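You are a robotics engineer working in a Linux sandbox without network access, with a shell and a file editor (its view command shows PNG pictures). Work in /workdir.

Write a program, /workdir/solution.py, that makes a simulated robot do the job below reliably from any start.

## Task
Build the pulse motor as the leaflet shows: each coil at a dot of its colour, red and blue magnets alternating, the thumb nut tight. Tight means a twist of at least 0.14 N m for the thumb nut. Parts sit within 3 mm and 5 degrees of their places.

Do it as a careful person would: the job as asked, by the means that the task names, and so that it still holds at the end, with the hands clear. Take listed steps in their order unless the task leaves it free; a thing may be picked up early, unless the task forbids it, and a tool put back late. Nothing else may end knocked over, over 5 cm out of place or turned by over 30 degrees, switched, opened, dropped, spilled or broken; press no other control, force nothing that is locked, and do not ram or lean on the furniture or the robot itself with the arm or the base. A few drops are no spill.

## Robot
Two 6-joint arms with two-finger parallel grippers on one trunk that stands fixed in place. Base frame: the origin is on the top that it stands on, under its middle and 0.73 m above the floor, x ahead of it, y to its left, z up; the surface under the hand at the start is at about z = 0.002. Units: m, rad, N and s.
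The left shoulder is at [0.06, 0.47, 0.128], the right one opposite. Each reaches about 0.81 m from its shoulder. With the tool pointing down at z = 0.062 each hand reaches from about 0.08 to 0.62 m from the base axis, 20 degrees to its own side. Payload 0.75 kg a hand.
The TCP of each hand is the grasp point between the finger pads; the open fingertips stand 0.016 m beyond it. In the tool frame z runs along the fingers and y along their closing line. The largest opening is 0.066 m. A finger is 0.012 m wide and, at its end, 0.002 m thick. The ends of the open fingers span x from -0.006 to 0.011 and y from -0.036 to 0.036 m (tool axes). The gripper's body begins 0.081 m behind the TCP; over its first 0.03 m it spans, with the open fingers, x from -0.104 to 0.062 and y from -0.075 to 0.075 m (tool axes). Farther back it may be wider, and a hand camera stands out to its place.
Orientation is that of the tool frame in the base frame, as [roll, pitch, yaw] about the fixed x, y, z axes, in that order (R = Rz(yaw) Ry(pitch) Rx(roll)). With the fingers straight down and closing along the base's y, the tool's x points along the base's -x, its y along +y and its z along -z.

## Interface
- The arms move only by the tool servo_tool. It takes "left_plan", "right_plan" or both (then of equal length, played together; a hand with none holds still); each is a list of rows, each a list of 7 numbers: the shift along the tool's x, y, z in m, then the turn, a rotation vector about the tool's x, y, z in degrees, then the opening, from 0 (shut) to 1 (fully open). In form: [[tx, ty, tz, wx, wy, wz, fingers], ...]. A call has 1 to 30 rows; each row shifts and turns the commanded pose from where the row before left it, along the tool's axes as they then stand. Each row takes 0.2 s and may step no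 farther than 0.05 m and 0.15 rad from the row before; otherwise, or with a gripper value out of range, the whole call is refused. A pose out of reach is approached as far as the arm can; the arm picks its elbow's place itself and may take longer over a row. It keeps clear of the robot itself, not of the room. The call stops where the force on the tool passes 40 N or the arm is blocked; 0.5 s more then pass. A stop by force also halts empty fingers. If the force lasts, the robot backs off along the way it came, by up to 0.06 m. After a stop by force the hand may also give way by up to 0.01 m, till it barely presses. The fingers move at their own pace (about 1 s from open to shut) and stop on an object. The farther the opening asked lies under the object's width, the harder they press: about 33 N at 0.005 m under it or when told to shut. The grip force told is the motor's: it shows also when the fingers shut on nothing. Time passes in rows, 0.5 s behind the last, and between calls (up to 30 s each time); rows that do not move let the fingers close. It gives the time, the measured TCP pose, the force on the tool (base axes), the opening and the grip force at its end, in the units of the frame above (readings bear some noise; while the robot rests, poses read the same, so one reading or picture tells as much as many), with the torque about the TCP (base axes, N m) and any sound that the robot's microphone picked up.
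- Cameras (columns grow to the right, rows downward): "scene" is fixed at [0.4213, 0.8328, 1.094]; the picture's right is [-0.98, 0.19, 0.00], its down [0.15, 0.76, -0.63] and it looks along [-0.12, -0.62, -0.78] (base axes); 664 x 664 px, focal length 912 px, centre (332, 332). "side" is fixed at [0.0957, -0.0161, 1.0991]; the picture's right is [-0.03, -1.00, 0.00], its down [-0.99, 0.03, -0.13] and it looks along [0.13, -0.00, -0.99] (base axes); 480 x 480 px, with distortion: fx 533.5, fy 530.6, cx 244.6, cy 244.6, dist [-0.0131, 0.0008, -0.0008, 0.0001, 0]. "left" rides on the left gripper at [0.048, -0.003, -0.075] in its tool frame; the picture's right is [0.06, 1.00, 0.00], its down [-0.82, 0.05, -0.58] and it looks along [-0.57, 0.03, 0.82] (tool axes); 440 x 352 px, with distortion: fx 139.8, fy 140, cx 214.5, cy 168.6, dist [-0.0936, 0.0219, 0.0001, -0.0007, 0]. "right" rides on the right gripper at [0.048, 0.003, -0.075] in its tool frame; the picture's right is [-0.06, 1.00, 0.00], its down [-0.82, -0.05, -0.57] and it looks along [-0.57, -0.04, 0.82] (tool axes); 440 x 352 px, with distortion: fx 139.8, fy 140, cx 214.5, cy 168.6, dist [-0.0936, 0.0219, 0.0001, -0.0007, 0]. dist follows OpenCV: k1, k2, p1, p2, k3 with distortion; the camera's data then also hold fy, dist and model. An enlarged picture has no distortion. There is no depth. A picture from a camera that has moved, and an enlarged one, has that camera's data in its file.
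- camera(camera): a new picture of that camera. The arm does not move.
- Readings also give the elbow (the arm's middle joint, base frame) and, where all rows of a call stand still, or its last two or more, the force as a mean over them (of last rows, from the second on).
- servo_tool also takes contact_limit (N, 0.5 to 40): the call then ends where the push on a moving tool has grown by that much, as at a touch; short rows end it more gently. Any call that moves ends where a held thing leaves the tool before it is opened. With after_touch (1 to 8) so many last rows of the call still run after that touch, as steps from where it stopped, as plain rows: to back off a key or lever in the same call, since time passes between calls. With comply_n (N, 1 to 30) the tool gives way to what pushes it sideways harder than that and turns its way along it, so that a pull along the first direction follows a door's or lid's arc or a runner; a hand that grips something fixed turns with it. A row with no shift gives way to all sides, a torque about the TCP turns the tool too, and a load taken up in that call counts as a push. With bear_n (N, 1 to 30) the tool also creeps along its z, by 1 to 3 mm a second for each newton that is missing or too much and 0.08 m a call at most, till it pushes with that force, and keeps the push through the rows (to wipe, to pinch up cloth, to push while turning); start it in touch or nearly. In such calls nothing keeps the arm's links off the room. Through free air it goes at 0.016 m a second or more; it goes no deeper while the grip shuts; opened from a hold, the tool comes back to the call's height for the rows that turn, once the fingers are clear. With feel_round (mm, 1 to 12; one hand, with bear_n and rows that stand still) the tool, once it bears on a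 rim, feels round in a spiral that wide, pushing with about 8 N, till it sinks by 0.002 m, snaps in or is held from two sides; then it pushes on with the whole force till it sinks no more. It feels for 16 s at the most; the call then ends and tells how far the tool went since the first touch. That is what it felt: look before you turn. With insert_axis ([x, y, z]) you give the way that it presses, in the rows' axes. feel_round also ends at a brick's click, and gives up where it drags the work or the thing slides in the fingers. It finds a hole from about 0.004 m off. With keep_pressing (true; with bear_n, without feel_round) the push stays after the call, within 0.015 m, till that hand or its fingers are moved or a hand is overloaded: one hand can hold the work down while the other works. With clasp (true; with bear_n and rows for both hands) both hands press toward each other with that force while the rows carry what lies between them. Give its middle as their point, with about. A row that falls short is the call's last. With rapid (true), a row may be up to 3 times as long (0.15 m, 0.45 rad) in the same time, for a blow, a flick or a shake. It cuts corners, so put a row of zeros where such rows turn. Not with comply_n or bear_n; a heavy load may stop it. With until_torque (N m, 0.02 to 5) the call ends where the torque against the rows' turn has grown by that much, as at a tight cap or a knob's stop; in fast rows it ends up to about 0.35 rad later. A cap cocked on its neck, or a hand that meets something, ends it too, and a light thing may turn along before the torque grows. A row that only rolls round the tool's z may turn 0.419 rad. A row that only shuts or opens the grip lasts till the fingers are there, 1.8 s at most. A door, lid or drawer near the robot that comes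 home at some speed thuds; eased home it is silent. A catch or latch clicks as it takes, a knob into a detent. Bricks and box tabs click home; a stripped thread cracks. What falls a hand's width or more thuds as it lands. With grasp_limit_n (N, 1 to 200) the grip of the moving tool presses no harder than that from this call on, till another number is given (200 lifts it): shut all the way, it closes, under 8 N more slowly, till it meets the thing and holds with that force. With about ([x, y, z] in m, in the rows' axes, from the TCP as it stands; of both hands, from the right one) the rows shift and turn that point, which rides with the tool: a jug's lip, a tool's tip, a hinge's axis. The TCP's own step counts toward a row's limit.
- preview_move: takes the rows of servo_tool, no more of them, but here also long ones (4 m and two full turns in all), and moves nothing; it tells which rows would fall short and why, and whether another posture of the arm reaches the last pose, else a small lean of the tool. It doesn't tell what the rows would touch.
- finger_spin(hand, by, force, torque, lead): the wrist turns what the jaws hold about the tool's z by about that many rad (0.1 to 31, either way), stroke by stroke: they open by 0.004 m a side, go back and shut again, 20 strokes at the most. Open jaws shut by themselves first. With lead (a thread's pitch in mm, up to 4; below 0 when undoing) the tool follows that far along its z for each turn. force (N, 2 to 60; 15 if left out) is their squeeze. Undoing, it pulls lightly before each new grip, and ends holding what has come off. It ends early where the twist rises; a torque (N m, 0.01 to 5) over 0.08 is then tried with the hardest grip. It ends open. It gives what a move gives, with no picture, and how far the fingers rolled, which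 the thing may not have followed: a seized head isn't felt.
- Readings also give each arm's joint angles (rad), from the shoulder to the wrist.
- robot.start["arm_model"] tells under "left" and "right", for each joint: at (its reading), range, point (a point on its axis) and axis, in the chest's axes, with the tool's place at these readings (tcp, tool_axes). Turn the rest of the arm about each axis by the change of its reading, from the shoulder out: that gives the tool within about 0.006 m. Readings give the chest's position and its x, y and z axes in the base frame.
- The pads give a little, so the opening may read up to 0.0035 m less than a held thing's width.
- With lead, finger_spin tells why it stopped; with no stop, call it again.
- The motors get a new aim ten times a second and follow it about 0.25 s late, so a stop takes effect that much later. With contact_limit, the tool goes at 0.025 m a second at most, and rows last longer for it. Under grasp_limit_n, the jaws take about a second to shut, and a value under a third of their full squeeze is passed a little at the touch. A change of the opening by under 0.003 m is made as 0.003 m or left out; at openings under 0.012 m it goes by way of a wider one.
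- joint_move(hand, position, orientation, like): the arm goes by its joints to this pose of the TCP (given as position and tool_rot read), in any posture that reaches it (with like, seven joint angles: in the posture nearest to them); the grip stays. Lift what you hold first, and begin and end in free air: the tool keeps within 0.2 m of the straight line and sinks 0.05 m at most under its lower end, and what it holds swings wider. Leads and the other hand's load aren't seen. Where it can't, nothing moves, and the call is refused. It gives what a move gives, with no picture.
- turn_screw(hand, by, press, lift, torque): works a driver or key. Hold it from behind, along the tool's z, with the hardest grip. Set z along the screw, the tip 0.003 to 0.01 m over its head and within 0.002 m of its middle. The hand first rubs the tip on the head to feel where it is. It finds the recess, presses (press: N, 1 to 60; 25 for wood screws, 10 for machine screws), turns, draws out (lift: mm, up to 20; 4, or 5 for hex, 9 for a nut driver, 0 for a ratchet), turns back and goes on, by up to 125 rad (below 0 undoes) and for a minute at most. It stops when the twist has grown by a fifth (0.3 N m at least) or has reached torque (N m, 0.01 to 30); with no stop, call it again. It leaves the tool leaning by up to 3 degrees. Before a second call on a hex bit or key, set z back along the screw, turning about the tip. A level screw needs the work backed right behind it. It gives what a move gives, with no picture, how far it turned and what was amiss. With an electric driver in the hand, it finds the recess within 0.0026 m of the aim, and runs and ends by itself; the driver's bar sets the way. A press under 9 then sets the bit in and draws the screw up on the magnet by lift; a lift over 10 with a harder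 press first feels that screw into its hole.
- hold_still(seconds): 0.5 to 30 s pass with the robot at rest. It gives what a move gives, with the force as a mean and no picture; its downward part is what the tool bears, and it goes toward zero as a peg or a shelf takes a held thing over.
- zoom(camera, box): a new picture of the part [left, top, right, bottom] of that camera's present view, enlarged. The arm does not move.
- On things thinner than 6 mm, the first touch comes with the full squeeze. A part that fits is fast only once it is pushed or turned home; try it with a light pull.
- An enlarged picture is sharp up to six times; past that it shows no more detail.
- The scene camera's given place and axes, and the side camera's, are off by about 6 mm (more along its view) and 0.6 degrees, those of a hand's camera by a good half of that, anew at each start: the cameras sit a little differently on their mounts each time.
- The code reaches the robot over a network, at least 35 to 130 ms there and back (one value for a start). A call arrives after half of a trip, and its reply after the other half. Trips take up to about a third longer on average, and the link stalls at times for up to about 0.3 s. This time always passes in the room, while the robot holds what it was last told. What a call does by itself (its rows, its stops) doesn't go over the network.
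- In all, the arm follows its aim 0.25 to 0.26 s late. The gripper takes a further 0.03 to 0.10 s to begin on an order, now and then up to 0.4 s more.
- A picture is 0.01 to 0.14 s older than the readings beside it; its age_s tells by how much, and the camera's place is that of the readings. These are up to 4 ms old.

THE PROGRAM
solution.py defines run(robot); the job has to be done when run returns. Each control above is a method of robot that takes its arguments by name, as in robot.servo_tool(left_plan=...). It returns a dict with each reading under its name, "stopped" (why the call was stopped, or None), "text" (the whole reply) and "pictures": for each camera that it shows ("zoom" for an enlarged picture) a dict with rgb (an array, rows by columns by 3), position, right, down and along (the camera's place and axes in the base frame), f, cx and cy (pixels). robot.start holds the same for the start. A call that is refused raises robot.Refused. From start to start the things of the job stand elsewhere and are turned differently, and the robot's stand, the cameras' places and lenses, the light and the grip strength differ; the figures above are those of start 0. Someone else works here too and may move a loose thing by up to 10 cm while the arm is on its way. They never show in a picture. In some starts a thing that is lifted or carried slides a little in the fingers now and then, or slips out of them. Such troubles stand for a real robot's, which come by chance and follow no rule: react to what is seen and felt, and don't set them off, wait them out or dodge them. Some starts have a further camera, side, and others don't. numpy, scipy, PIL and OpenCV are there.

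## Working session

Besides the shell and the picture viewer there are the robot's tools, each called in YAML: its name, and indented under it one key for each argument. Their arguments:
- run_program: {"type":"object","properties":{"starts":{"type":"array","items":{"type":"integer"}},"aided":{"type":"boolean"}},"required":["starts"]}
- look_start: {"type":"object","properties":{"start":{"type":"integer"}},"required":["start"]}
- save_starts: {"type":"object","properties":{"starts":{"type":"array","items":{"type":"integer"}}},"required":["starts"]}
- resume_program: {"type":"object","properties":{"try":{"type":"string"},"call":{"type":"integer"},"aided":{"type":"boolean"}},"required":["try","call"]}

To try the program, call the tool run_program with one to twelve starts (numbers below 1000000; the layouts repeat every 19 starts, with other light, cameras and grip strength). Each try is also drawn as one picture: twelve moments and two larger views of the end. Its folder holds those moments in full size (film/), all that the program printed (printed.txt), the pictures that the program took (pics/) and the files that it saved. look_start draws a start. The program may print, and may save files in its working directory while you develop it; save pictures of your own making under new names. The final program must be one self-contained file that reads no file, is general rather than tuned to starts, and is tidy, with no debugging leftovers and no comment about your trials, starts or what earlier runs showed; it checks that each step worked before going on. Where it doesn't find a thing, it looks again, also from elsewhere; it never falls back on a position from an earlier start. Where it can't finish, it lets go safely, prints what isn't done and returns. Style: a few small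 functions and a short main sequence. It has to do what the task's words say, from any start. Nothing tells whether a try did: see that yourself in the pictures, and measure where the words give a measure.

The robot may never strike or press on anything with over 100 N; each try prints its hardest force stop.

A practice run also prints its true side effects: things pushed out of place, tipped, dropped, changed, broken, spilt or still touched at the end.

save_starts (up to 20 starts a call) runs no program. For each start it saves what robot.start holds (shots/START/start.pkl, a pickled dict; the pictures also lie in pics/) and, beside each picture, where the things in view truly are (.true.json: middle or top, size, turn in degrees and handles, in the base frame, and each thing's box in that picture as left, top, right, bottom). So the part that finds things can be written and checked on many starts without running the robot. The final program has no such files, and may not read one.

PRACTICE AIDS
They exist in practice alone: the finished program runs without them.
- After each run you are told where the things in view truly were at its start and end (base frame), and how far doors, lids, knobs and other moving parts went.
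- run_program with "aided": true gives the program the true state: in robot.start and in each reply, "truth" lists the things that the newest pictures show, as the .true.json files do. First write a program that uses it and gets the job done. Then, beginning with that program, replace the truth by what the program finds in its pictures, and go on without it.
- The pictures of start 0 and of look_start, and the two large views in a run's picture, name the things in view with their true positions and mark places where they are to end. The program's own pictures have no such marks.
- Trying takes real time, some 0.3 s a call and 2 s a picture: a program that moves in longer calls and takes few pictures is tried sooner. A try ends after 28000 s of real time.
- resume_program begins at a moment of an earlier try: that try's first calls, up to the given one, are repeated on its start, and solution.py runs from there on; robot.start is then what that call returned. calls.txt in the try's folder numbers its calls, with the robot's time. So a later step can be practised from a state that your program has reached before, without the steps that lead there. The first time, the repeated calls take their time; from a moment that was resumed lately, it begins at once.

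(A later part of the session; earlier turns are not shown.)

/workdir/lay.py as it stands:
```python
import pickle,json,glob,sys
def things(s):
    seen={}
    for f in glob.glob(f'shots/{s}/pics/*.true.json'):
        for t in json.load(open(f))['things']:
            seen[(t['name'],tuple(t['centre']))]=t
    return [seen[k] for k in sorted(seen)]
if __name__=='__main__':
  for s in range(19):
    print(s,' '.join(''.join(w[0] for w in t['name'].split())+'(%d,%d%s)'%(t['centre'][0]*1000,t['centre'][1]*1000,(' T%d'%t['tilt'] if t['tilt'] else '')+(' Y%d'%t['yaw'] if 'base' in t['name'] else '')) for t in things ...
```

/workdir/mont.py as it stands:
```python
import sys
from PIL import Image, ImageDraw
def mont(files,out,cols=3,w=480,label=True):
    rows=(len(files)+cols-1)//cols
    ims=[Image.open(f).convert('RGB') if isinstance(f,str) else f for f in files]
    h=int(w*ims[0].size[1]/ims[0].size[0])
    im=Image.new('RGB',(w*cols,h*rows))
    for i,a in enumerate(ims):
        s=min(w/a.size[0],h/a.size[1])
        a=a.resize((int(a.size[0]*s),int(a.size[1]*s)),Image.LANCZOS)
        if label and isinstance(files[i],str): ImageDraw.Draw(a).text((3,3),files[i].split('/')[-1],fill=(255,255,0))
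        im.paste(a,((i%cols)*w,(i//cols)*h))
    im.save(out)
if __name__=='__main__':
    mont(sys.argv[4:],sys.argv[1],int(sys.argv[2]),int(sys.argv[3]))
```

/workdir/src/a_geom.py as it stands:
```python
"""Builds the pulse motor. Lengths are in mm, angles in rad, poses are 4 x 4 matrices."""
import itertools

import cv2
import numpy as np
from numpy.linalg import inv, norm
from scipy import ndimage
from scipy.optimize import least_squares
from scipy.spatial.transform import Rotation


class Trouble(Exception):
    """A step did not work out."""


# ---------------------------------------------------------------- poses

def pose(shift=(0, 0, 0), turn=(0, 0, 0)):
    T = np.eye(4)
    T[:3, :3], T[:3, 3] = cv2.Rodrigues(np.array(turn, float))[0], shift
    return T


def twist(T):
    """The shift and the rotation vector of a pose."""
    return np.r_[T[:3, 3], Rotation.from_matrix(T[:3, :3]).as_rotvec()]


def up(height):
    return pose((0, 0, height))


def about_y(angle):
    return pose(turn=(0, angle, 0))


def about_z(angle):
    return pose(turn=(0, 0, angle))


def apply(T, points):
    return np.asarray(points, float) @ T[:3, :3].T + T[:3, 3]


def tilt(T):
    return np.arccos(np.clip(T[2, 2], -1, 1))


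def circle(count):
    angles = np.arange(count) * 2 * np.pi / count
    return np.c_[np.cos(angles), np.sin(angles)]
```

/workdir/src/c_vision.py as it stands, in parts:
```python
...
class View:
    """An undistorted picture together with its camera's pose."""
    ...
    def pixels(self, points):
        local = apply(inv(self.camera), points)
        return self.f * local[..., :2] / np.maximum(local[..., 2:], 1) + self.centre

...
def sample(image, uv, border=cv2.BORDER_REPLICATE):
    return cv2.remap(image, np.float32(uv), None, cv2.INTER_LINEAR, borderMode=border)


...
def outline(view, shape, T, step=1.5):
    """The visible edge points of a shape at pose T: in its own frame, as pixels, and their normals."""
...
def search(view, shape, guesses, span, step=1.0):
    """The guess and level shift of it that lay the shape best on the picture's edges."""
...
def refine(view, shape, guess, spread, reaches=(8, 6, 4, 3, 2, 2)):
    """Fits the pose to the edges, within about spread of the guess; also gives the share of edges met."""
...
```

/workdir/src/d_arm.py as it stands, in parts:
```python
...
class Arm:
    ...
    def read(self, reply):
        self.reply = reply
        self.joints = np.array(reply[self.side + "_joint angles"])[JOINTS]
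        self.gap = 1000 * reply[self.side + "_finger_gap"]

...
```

View /workdir/v/a.png

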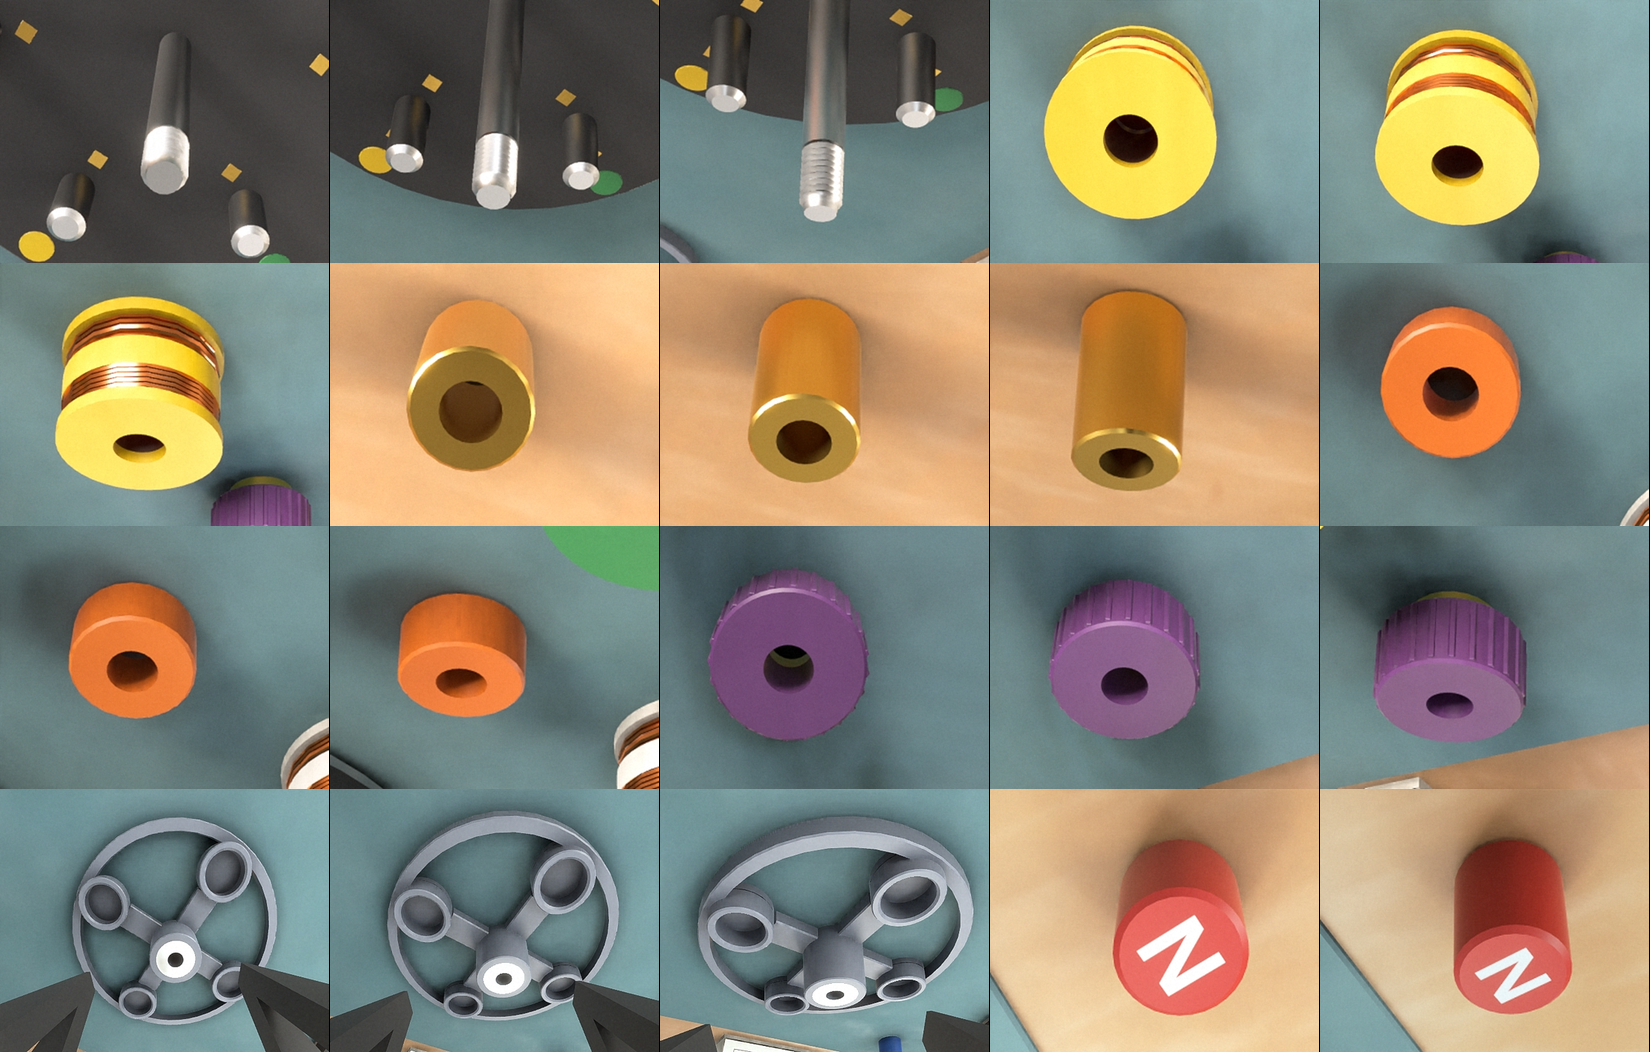

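View /workdir/v/b.png

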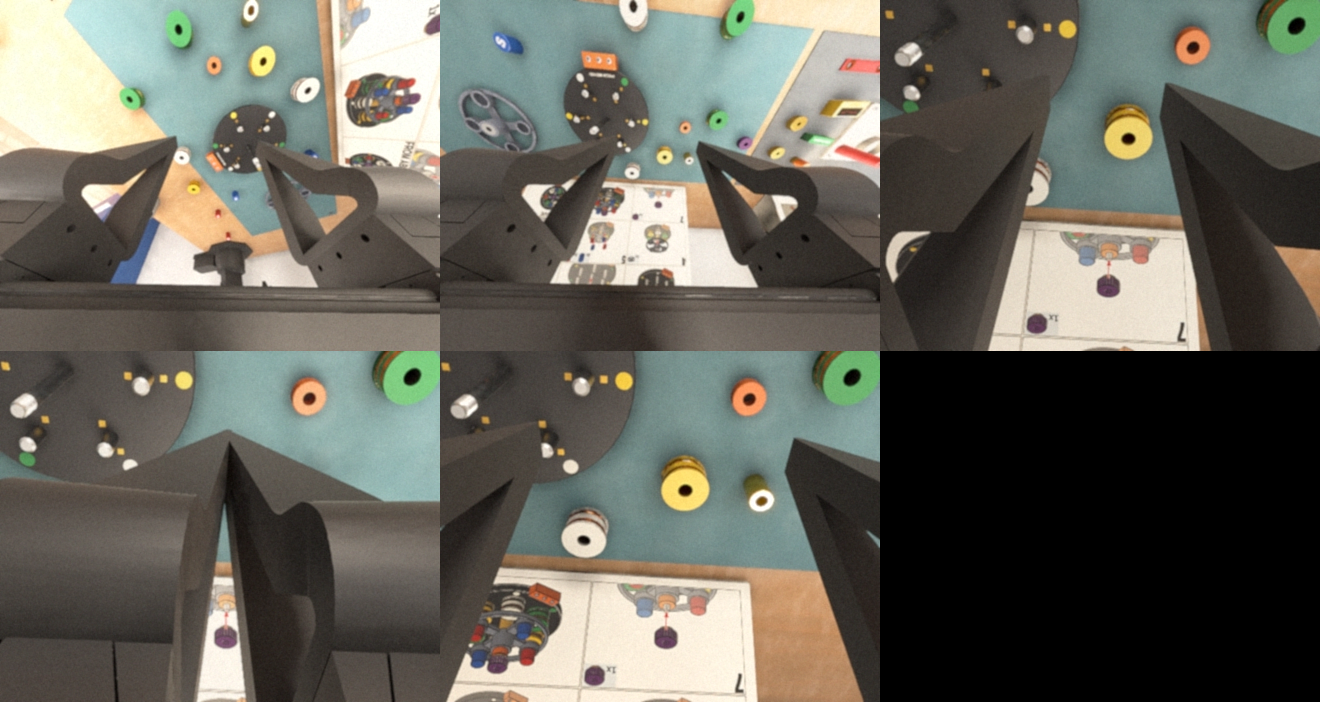

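```bash
cd /workdir && cat > dev.py <<'EOF'
import pickle,sys,glob
exec(open('/workdir/src/a_geom.py').read());exec(open('/workdir/src/c_vision.py').read())
from PIL import Image,ImageDraw
from mont import mont
np.set_printoptions(precision=2,suppress=True,linewidth=200)
class Sh:
    def __init__(s,rings,drums=(),lines=()): s.rings,s.drums,s.lines=rings,drums,lines
def V(rgb,f,c,cam): return View(dict(rgb=rgb,f=f,cx=c[0]+.5,cy=c[1]+.5),cam)
def draw(v,items,k=2):
    im=Image.fromarray(v.rgb).resize((v.rgb.shape[1]*k,v.rgb.shape[0]*k),Image.BICUBIC);d=ImageDraw.Draw(im)
    for (sh,T),col in zip(items,itertools.cycle([(255,0,255),(0,255,255),(255,255,0),(0,255,0)])):
        for u in (outline(v,sh,T)[1]+.5)*k-.5: d.ellipse([u[0]-1,u[1]-1,u[0]+1,u[1]+1],fill=col)
    return im
def rzmap(obs,centres,rr,zz,st=0.1,npk=6,drums=()):
    r=np.arange(*rr,st);z=np.arange(*zz,st);R,Z=np.meshgrid(r,z);M=np.zeros(R.shape);N=M+1e-3;a=np.linspace(0,2*np.pi,36,endpoint=False)
    for v,T in obs:
        eye=apply(inv(T),v.camera[:3,3])
        for c in centres:
            for an in a+np.random.rand():
                X=lambda an:np.dstack([c[0]+R*np.cos(an),c[1]+R*np.sin(an),Z])
                P=lambda an:v.pixels(apply(T,X(an)))
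                u=P(an);t=P(an+1e-3)-u;n=t[...,::-1]*(1,-1)/np.linalg.norm(t,axis=2,keepdims=True)
                g=np.linalg.norm(sample(v.lab,u+.5*n)-sample(v.lab,u-.5*n),axis=2);M+=np.sqrt(g)
    M/=len(obs)*len(centres)*36
    pk=np.argwhere(M==ndimage.maximum_filter(M,7));pk=sorted(pk,key=lambda p:-M[tuple(p)])[:npk]
    print('  '.join('r%.2f z%.2f (%.2f)'%(r[j],z[i],M[i,j]) for i,j in pk))
    im=cv2.applyColorMap((255*(M-M.min())/np.ptp(M)).astype(np.uint8)[::-1],cv2.COLORMAP_TURBO)[...,::-1]
    im=Image.fromarray(im).resize((300,300));ImageDraw.Draw(im).text((2,2),f'r{rr} z{zz}');return im
EOF
cat > ana8.py <<'EOF'
from dev import *
L=pickle.load(open('runs/007_start5/log.pkl','rb'))+[e for e in pickle.load(open('runs/008_start8/log.pkl','rb')) if e[0] in('magnet rotor','red magnet plug')]
def R(*a): return [(0,0,r,z) for r,z in a]
S={'yellow stator coil':Sh(R((17,22),(5.5,22),(17,0),(17,2.5)),[(0,0,17,19.5,22),(0,0,17,0,2.5),(0,0,15,2.5,19.5)]),
'green stator coil':None,
'brass spacer':Sh(R((8.2,26),(4.7,26),(9,25.2),(9,0)),[(0,0,9,0,25.2)]),
'thrust collar':Sh(R((10.2,10),(4.7,10),(11,9.2),(11,0)),[(0,0,11,0,9.2)]),
'thumb nut':Sh(R((12.3,18),(4.2,18),(13,17.2),(13,4.5)),[(0,0,13,4.5,17.2)]),
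'red magnet plug':Sh(R((9,24),(10,23),(10,1)),[(0,0,10,1,23)])}
S['green stator coil']=S['yellow stator coil']
ims=[]
for n,s in S.items():
    obs=[]
    for e in L:
        if e[0]!=n: continue
        v=V(*e[3:7]);t=e[7];G=pose((t['centre'][0]*1000,t['centre'][1]*1000,t['foot_top_z'][0]*1000))
        T=search(v,s,[up(z)@G for z in (-12,-8,-4,0,4,8,12)] if 'magnet' in n else [G],20 if 'magnet' in n else 4,.5);T,q=refine(v,s,T,(5,5,5 if 'magnet' in n else .1,.03,.03,1e-3))
        print(n,q,twist(inv(G)@T)*[1,1,1,57,57,57],t['size']);obs.append((v,T))
    ims.append(draw(obs[1][0],[(s,obs[1][1])],1))
    ims.append(rzmap(obs,[(0,0)],(2,19),(-2,28),npk=10))
mont(ims,'v/a.png',4,400)
EOF
python3 ana8.py
```

```text
yellow stator coil 0.7709923664122137 [-3.88 -4.06 -0.02 -1.28 -1.07 -0.  ] [0.034, 0.034, 0.022]
yellow stator coil 0.9041095890410958 [-4.22 -4.08 -0.1  -0.24 -0.14  0.  ] [0.034, 0.034, 0.022]
yellow stator coil 0.8782051282051282 [-4.24 -3.7  -0.11 -0.15  0.02  0.  ] [0.034, 0.034, 0.022]
yellow stator coil 0.8013245033112583 [-4.93 -4.55 -0.1  -0.2  -0.25  0.  ] [0.034, 0.034, 0.022]
yellow stator coil 0.8888888888888888 [-3.89 -3.69 -0.1  -0.07  0.03  0.  ] [0.034, 0.034, 0.022]
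r5.30 z21.90 (4.07)  r17.00 z21.90 (3.78)  r17.00 z0.00 (2.59)  r17.10 z19.50 (2.50)  r16.40 z7.90 (2.44)  r16.90 z2.40 (2.16)  r16.20 z13.70 (2.15)  r15.70 z4.80 (1.94)  r16.40 z5.60 (1.89)  r14.40 z3.90 (1.76)
green stator coil 0.7251908396946565 [-4.72  0.43 -0.07 -1.42 -0.36 -0.  ] [0.034, 0.034, 0.022]
green stator coil 0.9047619047619048 [-4.79 -0.87 -0.07 -0.28 -0.02  0.  ] [0.034, 0.034, 0.022]
green stator coil 0.8653846153846154 [-5.31 -0.14 -0.12 -0.13  0.11  0.  ] [0.034, 0.034, 0.022]
green stator coil 0.31125827814569534 [-4.59 -0.98  0.02 -0.41  0.87 -0.  ] [0.034, 0.034, 0.022]
green stator coil 0.609271523178808 [-4.67  0.57 -0.05 -0.51 -0.03 -0.  ] [0.034, 0.034, 0.022]
r5.30 z21.90 (2.84)  r17.00 z21.90 (2.59)  r17.30 z19.90 (2.28)  r5.20 z19.70 (2.10)  r15.90 z3.20 (2.10)  r16.40 z8.00 (2.06)  r17.00 z0.00 (1.99)  r16.30 z5.50 (1.96)  r15.10 z1.70 (1.87)  r16.20 z13.80 (1.82)
brass spacer 0.5714285714285714 [-3.54 -0.01 -0.   -0.4  -0.08 -0.  ] [0.018, 0.018, 0.026]
brass spacer 0.5447761194029851 [-3.33 -0.08 -0.02 -0.68 -0.18  0.  ] [0.018, 0.018, 0.026]
brass spacer 0.5223880597014925 [-3.7  -0.21 -0.03 -1.06 -0.05 -0.  ] [0.018, 0.018, 0.026]
brass spacer 0.5333333333333333 [-3.76 -0.38 -0.03 -0.64 -0.35  0.  ] [0.018, 0.018, 0.026]
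brass spacer 0.5259259259259259 [-3.11  0.27 -0.01 -0.84  0.26  0.  ] [0.018, 0.018, 0.026]
r4.40 z25.60 (3.93)  r8.90 z25.00 (2.85)  r8.40 z25.60 (2.70)  r9.00 z0.00 (1.84)  r6.90 z22.90 (1.31)  r7.60 z22.50 (1.23)  r5.70 z21.70 (1.20)  r2.10 z27.80 (1.19)  r6.20 z27.60 (1.18)  r9.00 z21.30 (1.15)
thrust collar 0.5112781954887218 [-4.8  -3.33 -0.03 -0.45 -0.19  0.  ] [0.022, 0.022, 0.01]
thrust collar 0.6268656716417911 [-5.37 -2.86 -0.03  0.23  0.25 -0.  ] [0.022, 0.022, 0.01]
thrust collar 0.5808823529411765 [-5.82 -2.41 -0.06 -0.18 -0.25 -0.  ] [0.022, 0.022, 0.01]
thrust collar 0.674074074074074 [-5.17 -3.45 -0.06 -0.16 -0.09  0.  ] [0.022, 0.022, 0.01]
thrust collar 0.6814814814814815 [-4.79 -3.35 -0.02 -0.07 -0.08 -0.  ] [0.022, 0.022, 0.01]
r11.00 z9.20 (3.63)  r4.40 z9.70 (3.52)  r11.00 z0.20 (2.40)  r11.20 z3.30 (1.37)  r2.00 z17.00 (1.33)  r11.20 z5.20 (1.30)  r7.30 z12.70 (1.28)  r2.10 z11.80 (1.27)  r5.60 z13.90 (1.22)  r12.20 z5.70 (1.21)
thumb nut 0.23943661971830985 [-2.95 -4.61  0.03 -1.71 -1.2   0.  ] [0.027, 0.027, 0.018]
thumb nut 0.4513888888888889 [-3.28 -4.48  0.08 -1.47 -3.48 -0.  ] [0.027, 0.027, 0.018]
thumb nut 0.4236111111111111 [-3.27 -5.19  0.09 -1.96 -2.24  0.  ] [0.027, 0.027, 0.018]
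thumb nut 0.4482758620689655 [-3.08 -4.69  0.02 -1.32 -2.28  0.  ] [0.027, 0.027, 0.018]
thumb nut 0.6180555555555556 [-3.56 -5.63  0.07 -2.5  -1.7  -0.  ] [0.027, 0.027, 0.018]
r3.90 z17.80 (1.90)  r3.50 z17.30 (1.90)  r13.00 z17.40 (1.87)  r14.50 z15.90 (1.59)  r13.80 z5.70 (1.47)  r2.30 z19.50 (1.16)  r11.60 z2.40 (1.15)  r13.80 z8.30 (1.14)  r2.00 z12.00 (1.09)  r14.60 z11.80 (1.09)
red magnet plug 0.981651376146789 [-3.22  2.84  0.23  0.22  0.22  0.  ] [0.02, 0.02, 0.024]
red magnet plug 0.9454545454545454 [-4.14  2.73 -0.07  0.08  0.21  0.  ] [0.02, 0.02, 0.024]
r10.00 z23.00 (3.30)  r9.00 z24.10 (2.17)  r2.40 z24.10 (2.01)  r10.00 z0.90 (1.67)  r4.50 z24.20 (1.66)  r2.00 z25.00 (1.59)  r2.00 z22.90 (1.58)  r9.80 z-0.10 (1.56)  r3.30 z14.60 (1.53)  r2.90 z27.90 (1.51)
```

```bash
cd /workdir && cat > ana8.py <<'EOF'
from dev import *
L=pickle.load(open('runs/007_start5/log.pkl','rb'))+[e for e in pickle.load(open('runs/008_start8/log.pkl','rb')) if e[0] in('magnet rotor','red magnet plug')]
def R(*a): return [(0,0,r,z) for r,z in a]
S={'yellow stator coil':Sh(R((17,22),(5.3,22),(17,0),(17,2.4),(17,19.6),(16.3,8),(16.3,14)),[(0,0,17,19.6,22),(0,0,17,0,2.4),(0,0,16.2,2.4,19.6)]),
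'green stator coil':None,
'brass spacer':Sh(R((8.3,26),(4.4,26),(9,25.3),(9,0.4)),[(0,0,9,0.4,25.3)]),
'thrust collar':Sh(R((4.4,10),(11,9.3),(11,0.5)),[(0,0,11,0.5,9.3)]),
'thumb nut':Sh(R((4.0,18),(13,17.4),(13.2,5)),[(0,0,13,5,17.4)]),
'red magnet plug':Sh(R((9,24),(10,23),(10,1)),[(0,0,10,1,23)])}
S['green stator coil']=S['yellow stator coil']
ims=[]
for n,s in S.items():
    obs=[]
    for e in L:
        if e[0]!=n: continue
        v=V(*e[3:7]);t=e[7];G=pose((t['centre'][0]*1000-4,t['centre'][1]*1000-2,t['foot_top_z'][0]*1000))
        T=search(v,s,[up(z)@G for z in (-12,-8,-4,0,4,8,12)] if 'magnet' in n else [G],20 if 'magnet' in n else 5,.5);T,q=refine(v,s,T,(5,5,5,.003,.003,1e-3))
        print(n,q,twist(inv(G)@T)*[1,1,1,57,57,57],t['size']);obs.append((v,T))
    ims.append(draw(obs[1][0],[(s,obs[1][1])],1))
    ims.append(rzmap(obs,[(0,0)],(2,19),(-2,28),npk=10))
mont(ims,'v/a.png',4,400)
EOF
python3 ana8.py
```

```text
yellow stator coil 0.9354838709677419 [ 0.11 -2.03 -0.69 -0.09 -0.08 -0.  ] [0.034, 0.034, 0.022]
yellow stator coil 0.9631336405529954 [-0.08 -2.14 -0.47 -0.17 -0.16 -0.  ] [0.034, 0.034, 0.022]
yellow stator coil 0.9292035398230089 [-0.18 -1.72 -0.19 -0.17 -0.15 -0.  ] [0.034, 0.034, 0.022]
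yellow stator coil 0.9375 [-0.65 -2.53 -0.58 -0.13 -0.13 -0.  ] [0.034, 0.034, 0.022]
yellow stator coil 0.8923766816143498 [ 0.13 -1.74 -0.25 -0.13 -0.06 -0.  ] [0.034, 0.034, 0.022]
r5.40 z22.10 (4.39)  r17.00 z22.00 (3.80)  r5.00 z20.10 (2.73)  r17.00 z0.10 (2.63)  r16.40 z8.00 (2.54)  r17.10 z19.60 (2.49)  r16.40 z14.10 (2.20)  r17.00 z2.60 (2.19)  r16.50 z5.90 (1.87)  r15.80 z5.00 (1.87)
green stator coil 0.9175824175824175 [-0.71  2.41 -0.85 -0.1  -0.03 -0.  ] [0.034, 0.034, 0.022]
green stator coil 0.8894009216589862 [-0.8   1.17 -0.1  -0.24 -0.06 -0.  ] [0.034, 0.034, 0.022]
green stator coil 0.9247787610619469 [-1.25  1.68 -0.27 -0.2  -0.01 -0.  ] [0.034, 0.034, 0.022]
green stator coil 0.9375 [-1.43  1.8  -0.86 -0.13 -0.05  0.  ] [0.034, 0.034, 0.022]
green stator coil 0.9045454545454545 [-0.93  1.94 -1.05 -0.1  -0.07 -0.  ] [0.034, 0.034, 0.022]
r5.40 z22.00 (3.67)  r17.00 z22.00 (3.11)  r16.40 z8.00 (2.36)  r4.90 z20.30 (2.25)  r17.10 z19.60 (2.24)  r17.90 z20.90 (2.20)  r15.90 z3.20 (2.17)  r16.40 z14.20 (2.05)  r17.00 z0.00 (2.00)  r16.40 z5.90 (1.87)
brass spacer 0.8307692307692308 [ 0.48  1.93 -0.86 -0.15 -0.01 -0.  ] [0.018, 0.018, 0.026]
brass spacer 0.816793893129771 [ 0.75  1.55 -1.13 -0.07 -0.   -0.  ] [0.018, 0.018, 0.026]
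brass spacer 0.75 [ 0.5   1.37 -0.95 -0.01  0.03  0.  ] [0.018, 0.018, 0.026]
brass spacer 0.8106060606060606 [ 0.62  1.39 -1.05 -0.07  0.08  0.  ] [0.018, 0.018, 0.026]
brass spacer 0.8560606060606061 [ 0.7   1.79 -1.17 -0.04  0.02 -0.  ] [0.018, 0.018, 0.026]
r4.40 z25.90 (4.01)  r9.00 z25.40 (2.86)  r8.50 z25.90 (2.70)  r9.00 z0.40 (1.82)  r7.20 z23.40 (1.31)  r7.70 z23.10 (1.27)  r5.90 z22.00 (1.20)  r6.30 z27.90 (1.17)  r9.10 z21.70 (1.16)  r2.00 z18.30 (1.14)
thrust collar 0.9891304347826086 [-0.83 -1.26 -0.26 -0.03 -0.01 -0.  ] [0.022, 0.022, 0.01]
thrust collar 0.989247311827957 [-1.27 -0.97 -0.41 -0.01 -0.    0.  ] [0.022, 0.022, 0.01]
thrust collar 0.8105263157894737 [-1.64 -0.73 -0.68 -0.01 -0.    0.  ] [0.022, 0.022, 0.01]
thrust collar 0.9574468085106383 [-1.27 -1.41 -0.27 -0.01 -0.02  0.  ] [0.022, 0.022, 0.01]
thrust collar 0.9787234042553191 [-0.83 -1.05 -0.02  0.   -0.    0.  ] [0.022, 0.022, 0.01]
r11.00 z9.50 (3.61)  r4.40 z10.00 (3.52)  r11.00 z0.50 (2.38)  r9.20 z-2.00 (1.34)  r2.00 z17.30 (1.33)  r11.20 z5.00 (1.29)  r11.20 z5.70 (1.29)  r2.50 z11.80 (1.29)  r7.40 z12.90 (1.27)  r12.40 z6.20 (1.22)
thumb nut 0.6470588235294118 [-0.97 -2.16  5.04 -0.02 -0.01 -0.  ] [0.027, 0.027, 0.018]
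thumb nut 0.5961538461538461 [-1.57 -1.84  1.97  0.03 -0.   -0.  ] [0.027, 0.027, 0.018]
thumb nut 0.6634615384615384 [-1.95 -2.04  1.66  0.03  0.03  0.  ] [0.027, 0.027, 0.018]
thumb nut 0.6442307692307693 [-1.03 -3.06  1.49 -0.02  0.08 -0.  ] [0.027, 0.027, 0.018]
thumb nut 0.5769230769230769 [-0.81 -1.64  1.67  0.01 -0.01  0.  ] [0.027, 0.027, 0.018]
r4.20 z17.50 (3.00)  r12.90 z17.50 (2.37)  r13.40 z17.00 (2.31)  r13.00 z4.70 (1.51)  r13.70 z5.60 (1.48)  r2.60 z19.10 (1.19)  r13.80 z8.20 (1.18)  r14.00 z10.70 (1.18)  r13.80 z7.70 (1.18)  r13.70 z9.00 (1.18)
red magnet plug 0.981651376146789 [ 0.81  4.8   0.24  0.12  0.12 -0.  ] [0.02, 0.02, 0.024]
red magnet plug 0.9454545454545454 [-0.12  4.71 -0.06  0.04  0.11  0.  ] [0.02, 0.02, 0.024]
r10.00 z23.00 (3.31)  r9.00 z24.10 (2.17)  r2.40 z24.10 (2.01)  r9.90 z0.70 (1.70)  r10.20 z1.60 (1.65)  r4.50 z24.20 (1.65)  r2.00 z25.00 (1.60)  r9.70 z-0.30 (1.57)  r2.00 z22.80 (1.56)  r3.00 z27.90 (1.51)
```

```bash
cd /workdir && cat > ana9.py <<'EOF'
from dev import *
L=pickle.load(open('runs/007_start5/log.pkl','rb'));L8=pickle.load(open('runs/008_start8/log.pkl','rb'))
def R(*a): return [(0,0,r,z) for r,z in a]
ims=[]
s=Sh(R((4.3,18),(13.0,18),(13.5,17.4),(13.5,5.5)),[(0,0,13.5,5.5,17.4)]);obs=[]
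for e in L:
    if e[0]!='thumb nut': continue
    v=V(*e[3:7]);t=e[7];G=pose((t['centre'][0]*1000-4,t['centre'][1]*1000-2,t['foot_top_z'][0]*1000))
    T=search(v,s,[G],5,.5);T,q=refine(v,s,T,(5,5,5,.003,.003,1e-3))
    print(q,twist(inv(G)@T)*[1,1,1,57,57,57],t['size']);obs.append((v,T))
ims+=[draw(o[0],[(s,o[1])],1) for o in obs[:3]];ims.append(rzmap(obs,[(0,0)],(2,19),(-2,28),npk=10))
C=circle(4)*48
s=Sh(R((4.4,28),(12,28),(64,7),(60,7),(64,0),(60,0))+[(*c,r,13) for c in C for r in(10.4,13)],[(0,0,12,0,28)]+[(*c,13,0,13) for c in C]);obs=[]
for e in L8:
    if e[0]!='magnet rotor': continue
    v=V(*e[3:7]);t=e[7];G=pose((t['centre'][0]*1000,t['centre'][1]*1000,t['foot_top_z'][0]*1000),(0,0,np.radians(t['yaw'])))
    T=search(v,s,[G@pose((0,0,z),(0,0,w)) for z in(-6,-3,0,3,6) for w in np.arange(0,1.57,.04)],16,1);T,q=refine(v,s,T,(5,5,5,.1,.1,.1))
    print(q,twist(inv(G)@T)*[1,1,1,57,57,57],t['size']);obs.append((v,T))
ims+=[draw(o[0],[(s,o[1])],2) for o in obs];ims.append(rzmap(obs,[(0,0)],(2,19),(0,31),npk=10));ims.append(rzmap(obs,[(0,0)],(55,68),(-2,12),npk=10));ims.append(rzmap(obs,C,(7,16),(0,18),npk=10))
mont(ims,'v/a.png',4,440)
EOF
python3 ana9.py
```

```text
0.6853146853146853 [ 0.55 -3.05  0.43 -0.02 -0.05 -0.  ] [0.027, 0.027, 0.018]
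0.8275862068965517 [-0.48 -2.4   0.12 -0.03 -0.05 -0.  ] [0.027, 0.027, 0.018]
0.7793103448275862 [-0.63 -2.77  0.23 -0.03 -0.02 -0.  ] [0.027, 0.027, 0.018]
0.903448275862069 [-0.31 -3.1   0.34 -0.06 -0.05 -0.  ] [0.027, 0.027, 0.018]
0.8896551724137931 [-0.19 -2.66  0.15 -0.02  0.02  0.  ] [0.027, 0.027, 0.018]
r4.30 z18.00 (3.23)  r13.50 z17.50 (2.44)  r13.00 z18.00 (2.37)  r13.60 z5.60 (1.59)  r14.00 z8.80 (1.31)  r14.00 z7.90 (1.30)  r14.00 z14.10 (1.26)  r14.00 z11.10 (1.22)  r2.70 z19.60 (1.22)  r14.00 z12.60 (1.19)
0.5153452685421995 [-5.64 -4.11 -3.07  0.05  0.18  1.54] [0.128, 0.128, 0.028]
0.5555555555555556 [-5.35 -4.44 -3.53  0.58  0.32  1.29] [0.128, 0.128, 0.028]
0.49538866930171277 [-5.53 -4.59 -1.92 -0.81 -0.76  1.62] [0.128, 0.128, 0.028]
0.5625 [-5.74 -4.1  -3.66  0.41  0.92  1.81] [0.128, 0.128, 0.028]
0.5045632333767927 [-5.36 -3.49 -2.64  0.16 -0.39  2.34] [0.128, 0.128, 0.028]
r4.40 z29.50 (4.54)  r14.80 z29.40 (2.86)  r11.00 z29.80 (2.70)  r13.50 z27.40 (1.70)  r2.20 z23.90 (1.64)  r4.10 z22.40 (1.52)  r9.50 z24.80 (1.52)  r7.90 z26.60 (1.50)  r4.70 z22.60 (1.49)  r6.60 z24.40 (1.48)
r59.00 z8.00 (2.90)  r64.00 z7.80 (2.46)  r62.40 z4.80 (1.85)  r58.00 z11.60 (1.83)  r62.90 z4.40 (1.82)  r64.50 z3.20 (1.81)  r64.40 z3.60 (1.81)  r56.60 z10.20 (1.79)  r57.20 z11.90 (1.75)  r64.10 z1.50 (1.70)
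r10.40 z12.90 (2.96)  r13.70 z13.50 (2.56)  r11.30 z14.00 (2.28)  r14.10 z8.00 (1.73)  r7.30 z6.50 (1.65)  r15.70 z7.80 (1.62)  r13.70 z1.30 (1.57)  r13.90 z3.30 (1.55)  r14.20 z4.60 (1.55)  r8.20 z7.90 (1.54)
```

```bash
cd /workdir && cat > ana9.py <<'EOF'
from dev import *
L=pickle.load(open('runs/007_start5/log.pkl','rb'));L8=pickle.load(open('runs/008_start8/log.pkl','rb'))
def R(*a): return [(0,0,r,z) for r,z in a]
ims=[]
for RR in (47,48,49):
  C=circle(4)*RR
  s=Sh(R((4.4,28),(11,28),(15,28),(64,7),(59,7),(64,0),(59,0))+[(*c,r,z) for c in C for r,z in((10.4,12),(11.4,13),(13.7,13))],[(0,0,15,0,28)]+[(*c,13.7,0,13) for c in C]);obs=[]
  for e in L8:
    if e[0]!='magnet rotor': continue
    v=V(*e[3:7]);t=e[7];G=pose((t['centre'][0]*1000,t['centre'][1]*1000,t['foot_top_z'][0]*1000),(0,0,np.radians(t['yaw'])))@pose((-5.5,-4.2,-2),(0,0,.03))
    T,q=refine(v,s,G,(5,5,5,.1,.1,.1))
    print(q,twist(inv(G)@T)*[1,1,1,57,57,57],t['size']);obs.append((v,T))
  if RR==48:
    ims+=[draw(o[0],[(s,o[1])],2) for o in obs[:3]];ims.append(rzmap(obs,[(0,0)],(2,19),(0,31),npk=10));ims.append(rzmap(obs,[(0,0)],(55,68),(-2,12),npk=10));ims.append(rzmap(obs,C,(7,16),(0,18),npk=10))
mont(ims,'v/a.png',3,600)
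EOF
python3 ana9.py
```

```text
0.6229116945107399 [-0.21  0.22  0.67 -0.07 -0.05 -0.61] [0.128, 0.128, 0.028]
0.6395631067961165 [ 0.2  -0.34  0.11 -0.19 -0.17 -0.79] [0.128, 0.128, 0.028]
0.6734434561626429 [-0.38 -0.04  1.02 -0.26 -0.33  0.52] [0.128, 0.128, 0.028]
0.657601977750309 [ 0.44  0.04  0.31  0.08 -0.33  0.14] [0.128, 0.128, 0.028]
0.6257668711656442 [ 0.12  0.32  0.57 -0.38  0.04 -0.66] [0.128, 0.128, 0.028]
0.7912621359223301 [-0.22  0.12  0.24  0.12  0.22 -0.21] [0.128, 0.128, 0.028]
0.6992665036674817 [ 0.12 -0.36 -0.15  0.02 -0.05  0.1 ] [0.128, 0.128, 0.028]
0.6369426751592356 [-0.11 -0.3   0.63 -0.24 -0.42 -0.05] [0.128, 0.128, 0.028]
0.717852684144819 [ 0.4   0.02  0.05  0.14 -0.01 -0.29] [0.128, 0.128, 0.028]
0.684863523573201 [ 0.12  0.42  0.2   0.06 -0.04 -0.35] [0.128, 0.128, 0.028]
r4.40 z28.60 (5.24)  r11.10 z28.70 (3.18)  r15.00 z28.20 (3.09)  r2.00 z30.60 (2.32)  r12.70 z30.40 (1.92)  r2.20 z23.30 (1.76)  r13.60 z26.40 (1.69)  r3.80 z21.90 (1.69)  r2.70 z21.00 (1.57)  r6.40 z23.60 (1.55)
r58.90 z7.40 (3.34)  r64.00 z6.90 (2.75)  r64.50 z2.80 (1.84)  r58.30 z11.00 (1.78)  r62.90 z4.10 (1.71)  r59.00 z0.40 (1.69)  r62.10 z4.40 (1.66)  r59.70 z10.20 (1.66)  r59.40 z-0.50 (1.66)  r56.40 z11.30 (1.62)
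r10.40 z11.40 (3.45)  r13.80 z12.00 (2.91)  r11.30 z12.60 (2.57)  r12.10 z13.70 (2.04)  r14.20 z8.00 (1.77)  r13.80 z6.40 (1.70)  r14.20 z4.80 (1.70)  r7.60 z5.70 (1.68)  r13.80 z0.50 (1.64)  r15.90 z6.50 (1.61)
0.617359413202934 [-0.22  0.21  0.57 -0.1  -0.02 -0.17] [0.128, 0.128, 0.028]
0.6331288343558282 [ 0.11 -0.29  0.04 -0.12 -0.1  -0.39] [0.128, 0.128, 0.028]
0.6436781609195402 [-0.44  0.05  1.02 -0.07 -0.19  0.42] [0.128, 0.128, 0.028]
0.6483790523690773 [ 0.42  0.04  0.33  0.04 -0.21 -0.84] [0.128, 0.128, 0.028]
0.6471321695760599 [ 0.15  0.37  0.52 -0.26  0.02 -0.15] [0.128, 0.128, 0.028]
```

View /workdir/v/a.png

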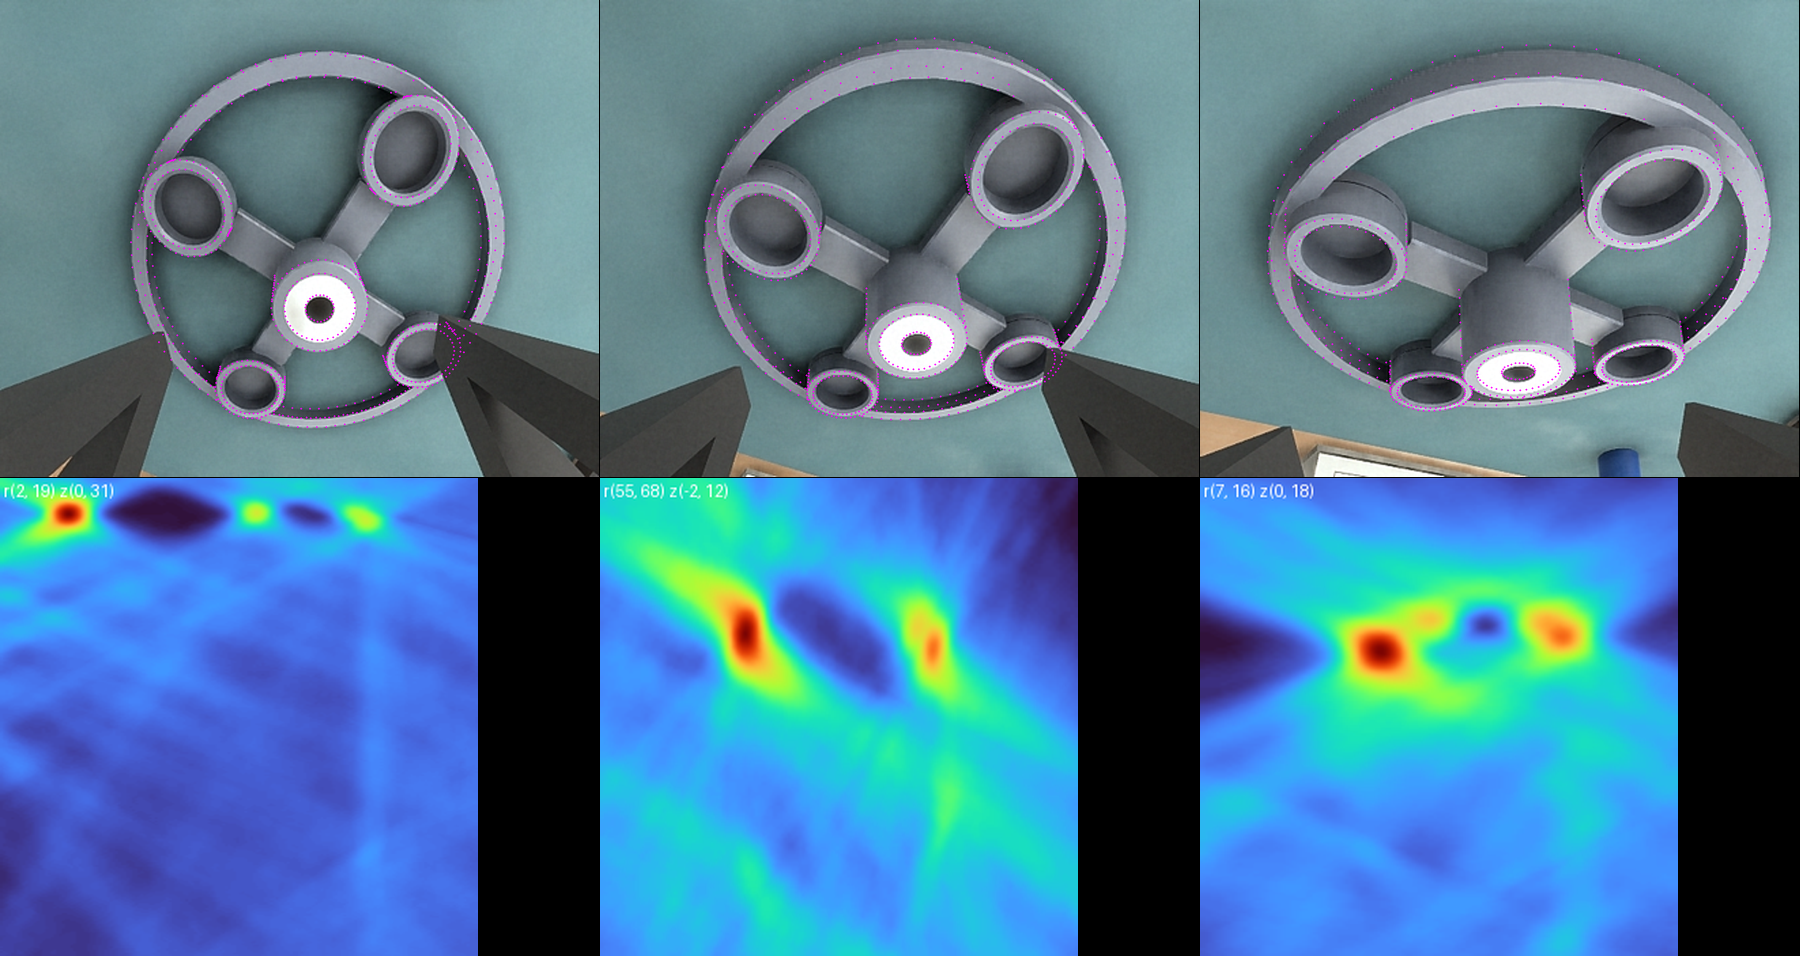

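```bash
cd /workdir && cat > ana10.py <<'EOF'
from dev import *
L=pickle.load(open('runs/007_start5/log.pkl','rb'));L8=pickle.load(open('runs/008_start8/log.pkl','rb'))
C=circle(6)
sq=[[apply(about_z(k*np.pi/3),(R+2.2*a[0],2.2*a[1],0)),apply(about_z(k*np.pi/3),(R+2.2*b[0],2.2*b[1],0))] for k in range(6) for R in(37,59) for a,b in(((-1,-1),(1,-1)),((1,-1),(1,1)),((1,1),(-1,1)),((-1,1),(-1,-1)))]
BASE=Sh([(*(71.5*c),5.2,0) for c in C]+[(*(48*c),3.5,22) for c in C]+[(*(48*c),5.05,19.5) for c in C]+[(0,0,77.8,0),(0,0,78.9,-1.2)],[(*(48*c),5.05,0,19.5) for c in C]+[(0,0,4.1,0,60),(0,0,78.9,-14,-1.2)],sq)
ims=[];obs=[];obs2=[]
for LL in (L,L8):
  cal=[e for e in LL if e[0]=='cal' and e[1]=='left' and e[-1]>.7]
  for e in cal:
    v=V(*e[3:7]);T,q=refine(v,BASE,e[7],(5,5,5,.1,.1,.1));obs2.append((v,T))
  B=cal[-1][7]
  for e in LL:
    if e[0]!='stator base' or e[1]!='left': continue
    v=V(*e[3:7]);T=search(v,BASE,[B],5,.5);T,q=refine(v,BASE,T,(5,5,5,.004,.004,.1));print(q,twist(inv(B)@T)*[1,1,1,57,57,57]);obs.append((v,T))
ims=[draw(o[0],[(BASE,o[1])],2) for o in obs[:3]]
ims.append(rzmap(obs,[(0,0)],(1,7),(55,78),npk=10));ims.append(rzmap(obs2,[(0,0)],(1,7),(55,78),npk=10));ims.append(rzmap(obs2,48*C,(1,7),(16,25),npk=4));ims.append(rzmap(obs2,[(0,0)],(72,84),(-20,3),npk=6))
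mont(ims,'v/a.png',4,500)
EOF
python3 ana10.py
```

```text
0.7888446215139442 [-0.12  0.51  0.72 -0.09  0.19  0.01]
0.7202797202797203 [ 0.18  0.31  1.19 -0.19  0.06  0.05]
0.6477732793522267 [ 0.37  0.04  0.26  0.13 -0.45 -0.09]
0.6488095238095238 [ 0.16  0.07  0.69 -0.14 -0.24 -0.16]
0.6497175141242938 [ 0.63 -0.48  0.31  0.13  0.03  0.02]
r4.20 z59.10 (2.07)  r4.20 z59.90 (2.03)  r4.10 z68.50 (1.88)  r4.10 z60.90 (1.83)  r4.20 z67.30 (1.78)  r3.00 z72.20 (1.77)  r4.20 z64.30 (1.77)  r4.20 z63.60 (1.75)  r4.20 z62.40 (1.68)  r4.20 z66.10 (1.68)
r4.40 z61.00 (2.69)  r3.10 z72.90 (2.22)  r4.40 z69.50 (2.03)  r4.30 z64.40 (1.97)  r4.30 z65.80 (1.95)  r1.40 z67.70 (1.64)  r1.10 z66.50 (1.63)  r2.00 z64.40 (1.59)  r1.00 z59.10 (1.58)  r1.30 z63.90 (1.56)
r5.10 z20.00 (3.47)  r3.40 z22.10 (2.48)  r1.00 z17.40 (1.37)
r78.80 z-1.20 (2.06)  r77.80 z-0.10 (2.00)  r81.10 z-4.10 (1.46)  r83.50 z-6.60 (1.41)  r79.00 z-10.70 (1.33)  r78.00 z-18.10 (1.31)
```

```bash
cd /workdir
python3 -c "
import pickle,json,glob
from PIL import Image
from mont import mont
from lay import things
L=pickle.load(open('runs/007_start5/log.pkl','rb'))
ims=[Image.fromarray(e[1]['rgb']) for e in L if e[0]=='hand'][::2]
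for s in range(38):
    for t in things(s):
        if t['name']=='leaflet': print(s,t['centre'],t['size'],t['yaw'],t['tilt']);break
mont(ims+['shots/%d/pics/000_scene.png'%s for s in (1,7,8,9)],'v/a.png',4,480)
"
```

```text
1 [0.569, 0.01, 0.133] [0.42, 0.193, 0.265] -90.0 0
7 [0.619, 0.01, 0.133] [0.42, 0.193, 0.265] -90.0 0
8 [0.625, -0.01, 0.133] [0.42, 0.193, 0.265] -91.0 0
9 [0.581, 0.013, 0.133] [0.42, 0.193, 0.265] -90.0 0
10 [0.619, 0.01, 0.133] [0.42, 0.193, 0.265] -90.0 0
11 [0.579, -0.059, 0.133] [0.42, 0.193, 0.265] -90.0 0
12 [0.622, 0.004, 0.133] [0.42, 0.193, 0.265] -88.0 0
13 [0.619, 0.01, 0.133] [0.42, 0.193, 0.265] -90.0 0
15 [0.575, -0.023, 0.133] [0.42, 0.193, 0.265] -89.0 0
17 [0.625, -0.031, 0.133] [0.42, 0.193, 0.265] -90.0 0
18 [0.615, 0.004, 0.133] [0.42, 0.193, 0.265] -89.0 0
19 [0.62, 0.007, 0.133] [0.42, 0.193, 0.265] -90.0 0
22 [0.624, -0.06, 0.133] [0.42, 0.193, 0.265] -92.0 0
24 [0.616, 0.011, 0.133] [0.42, 0.193, 0.265] -89.0 0
27 [0.625, -0.01, 0.133] [0.42, 0.193, 0.265] -91.0 0
28 [0.581, 0.013, 0.133] [0.42, 0.193, 0.265] -90.0 0
29 [0.619, 0.01, 0.133] [0.42, 0.193, 0.265] -90.0 0
30 [0.579, -0.059, 0.133] [0.42, 0.193, 0.265] -90.0 0
32 [0.619, 0.01, 0.133] [0.42, 0.193, 0.265] -90.0 0
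33 [0.569, -0.04, 0.133] [0.42, 0.193, 0.265] -90.0 0
34 [0.575, -0.023, 0.133] [0.42, 0.193, 0.265] -89.0 0
```

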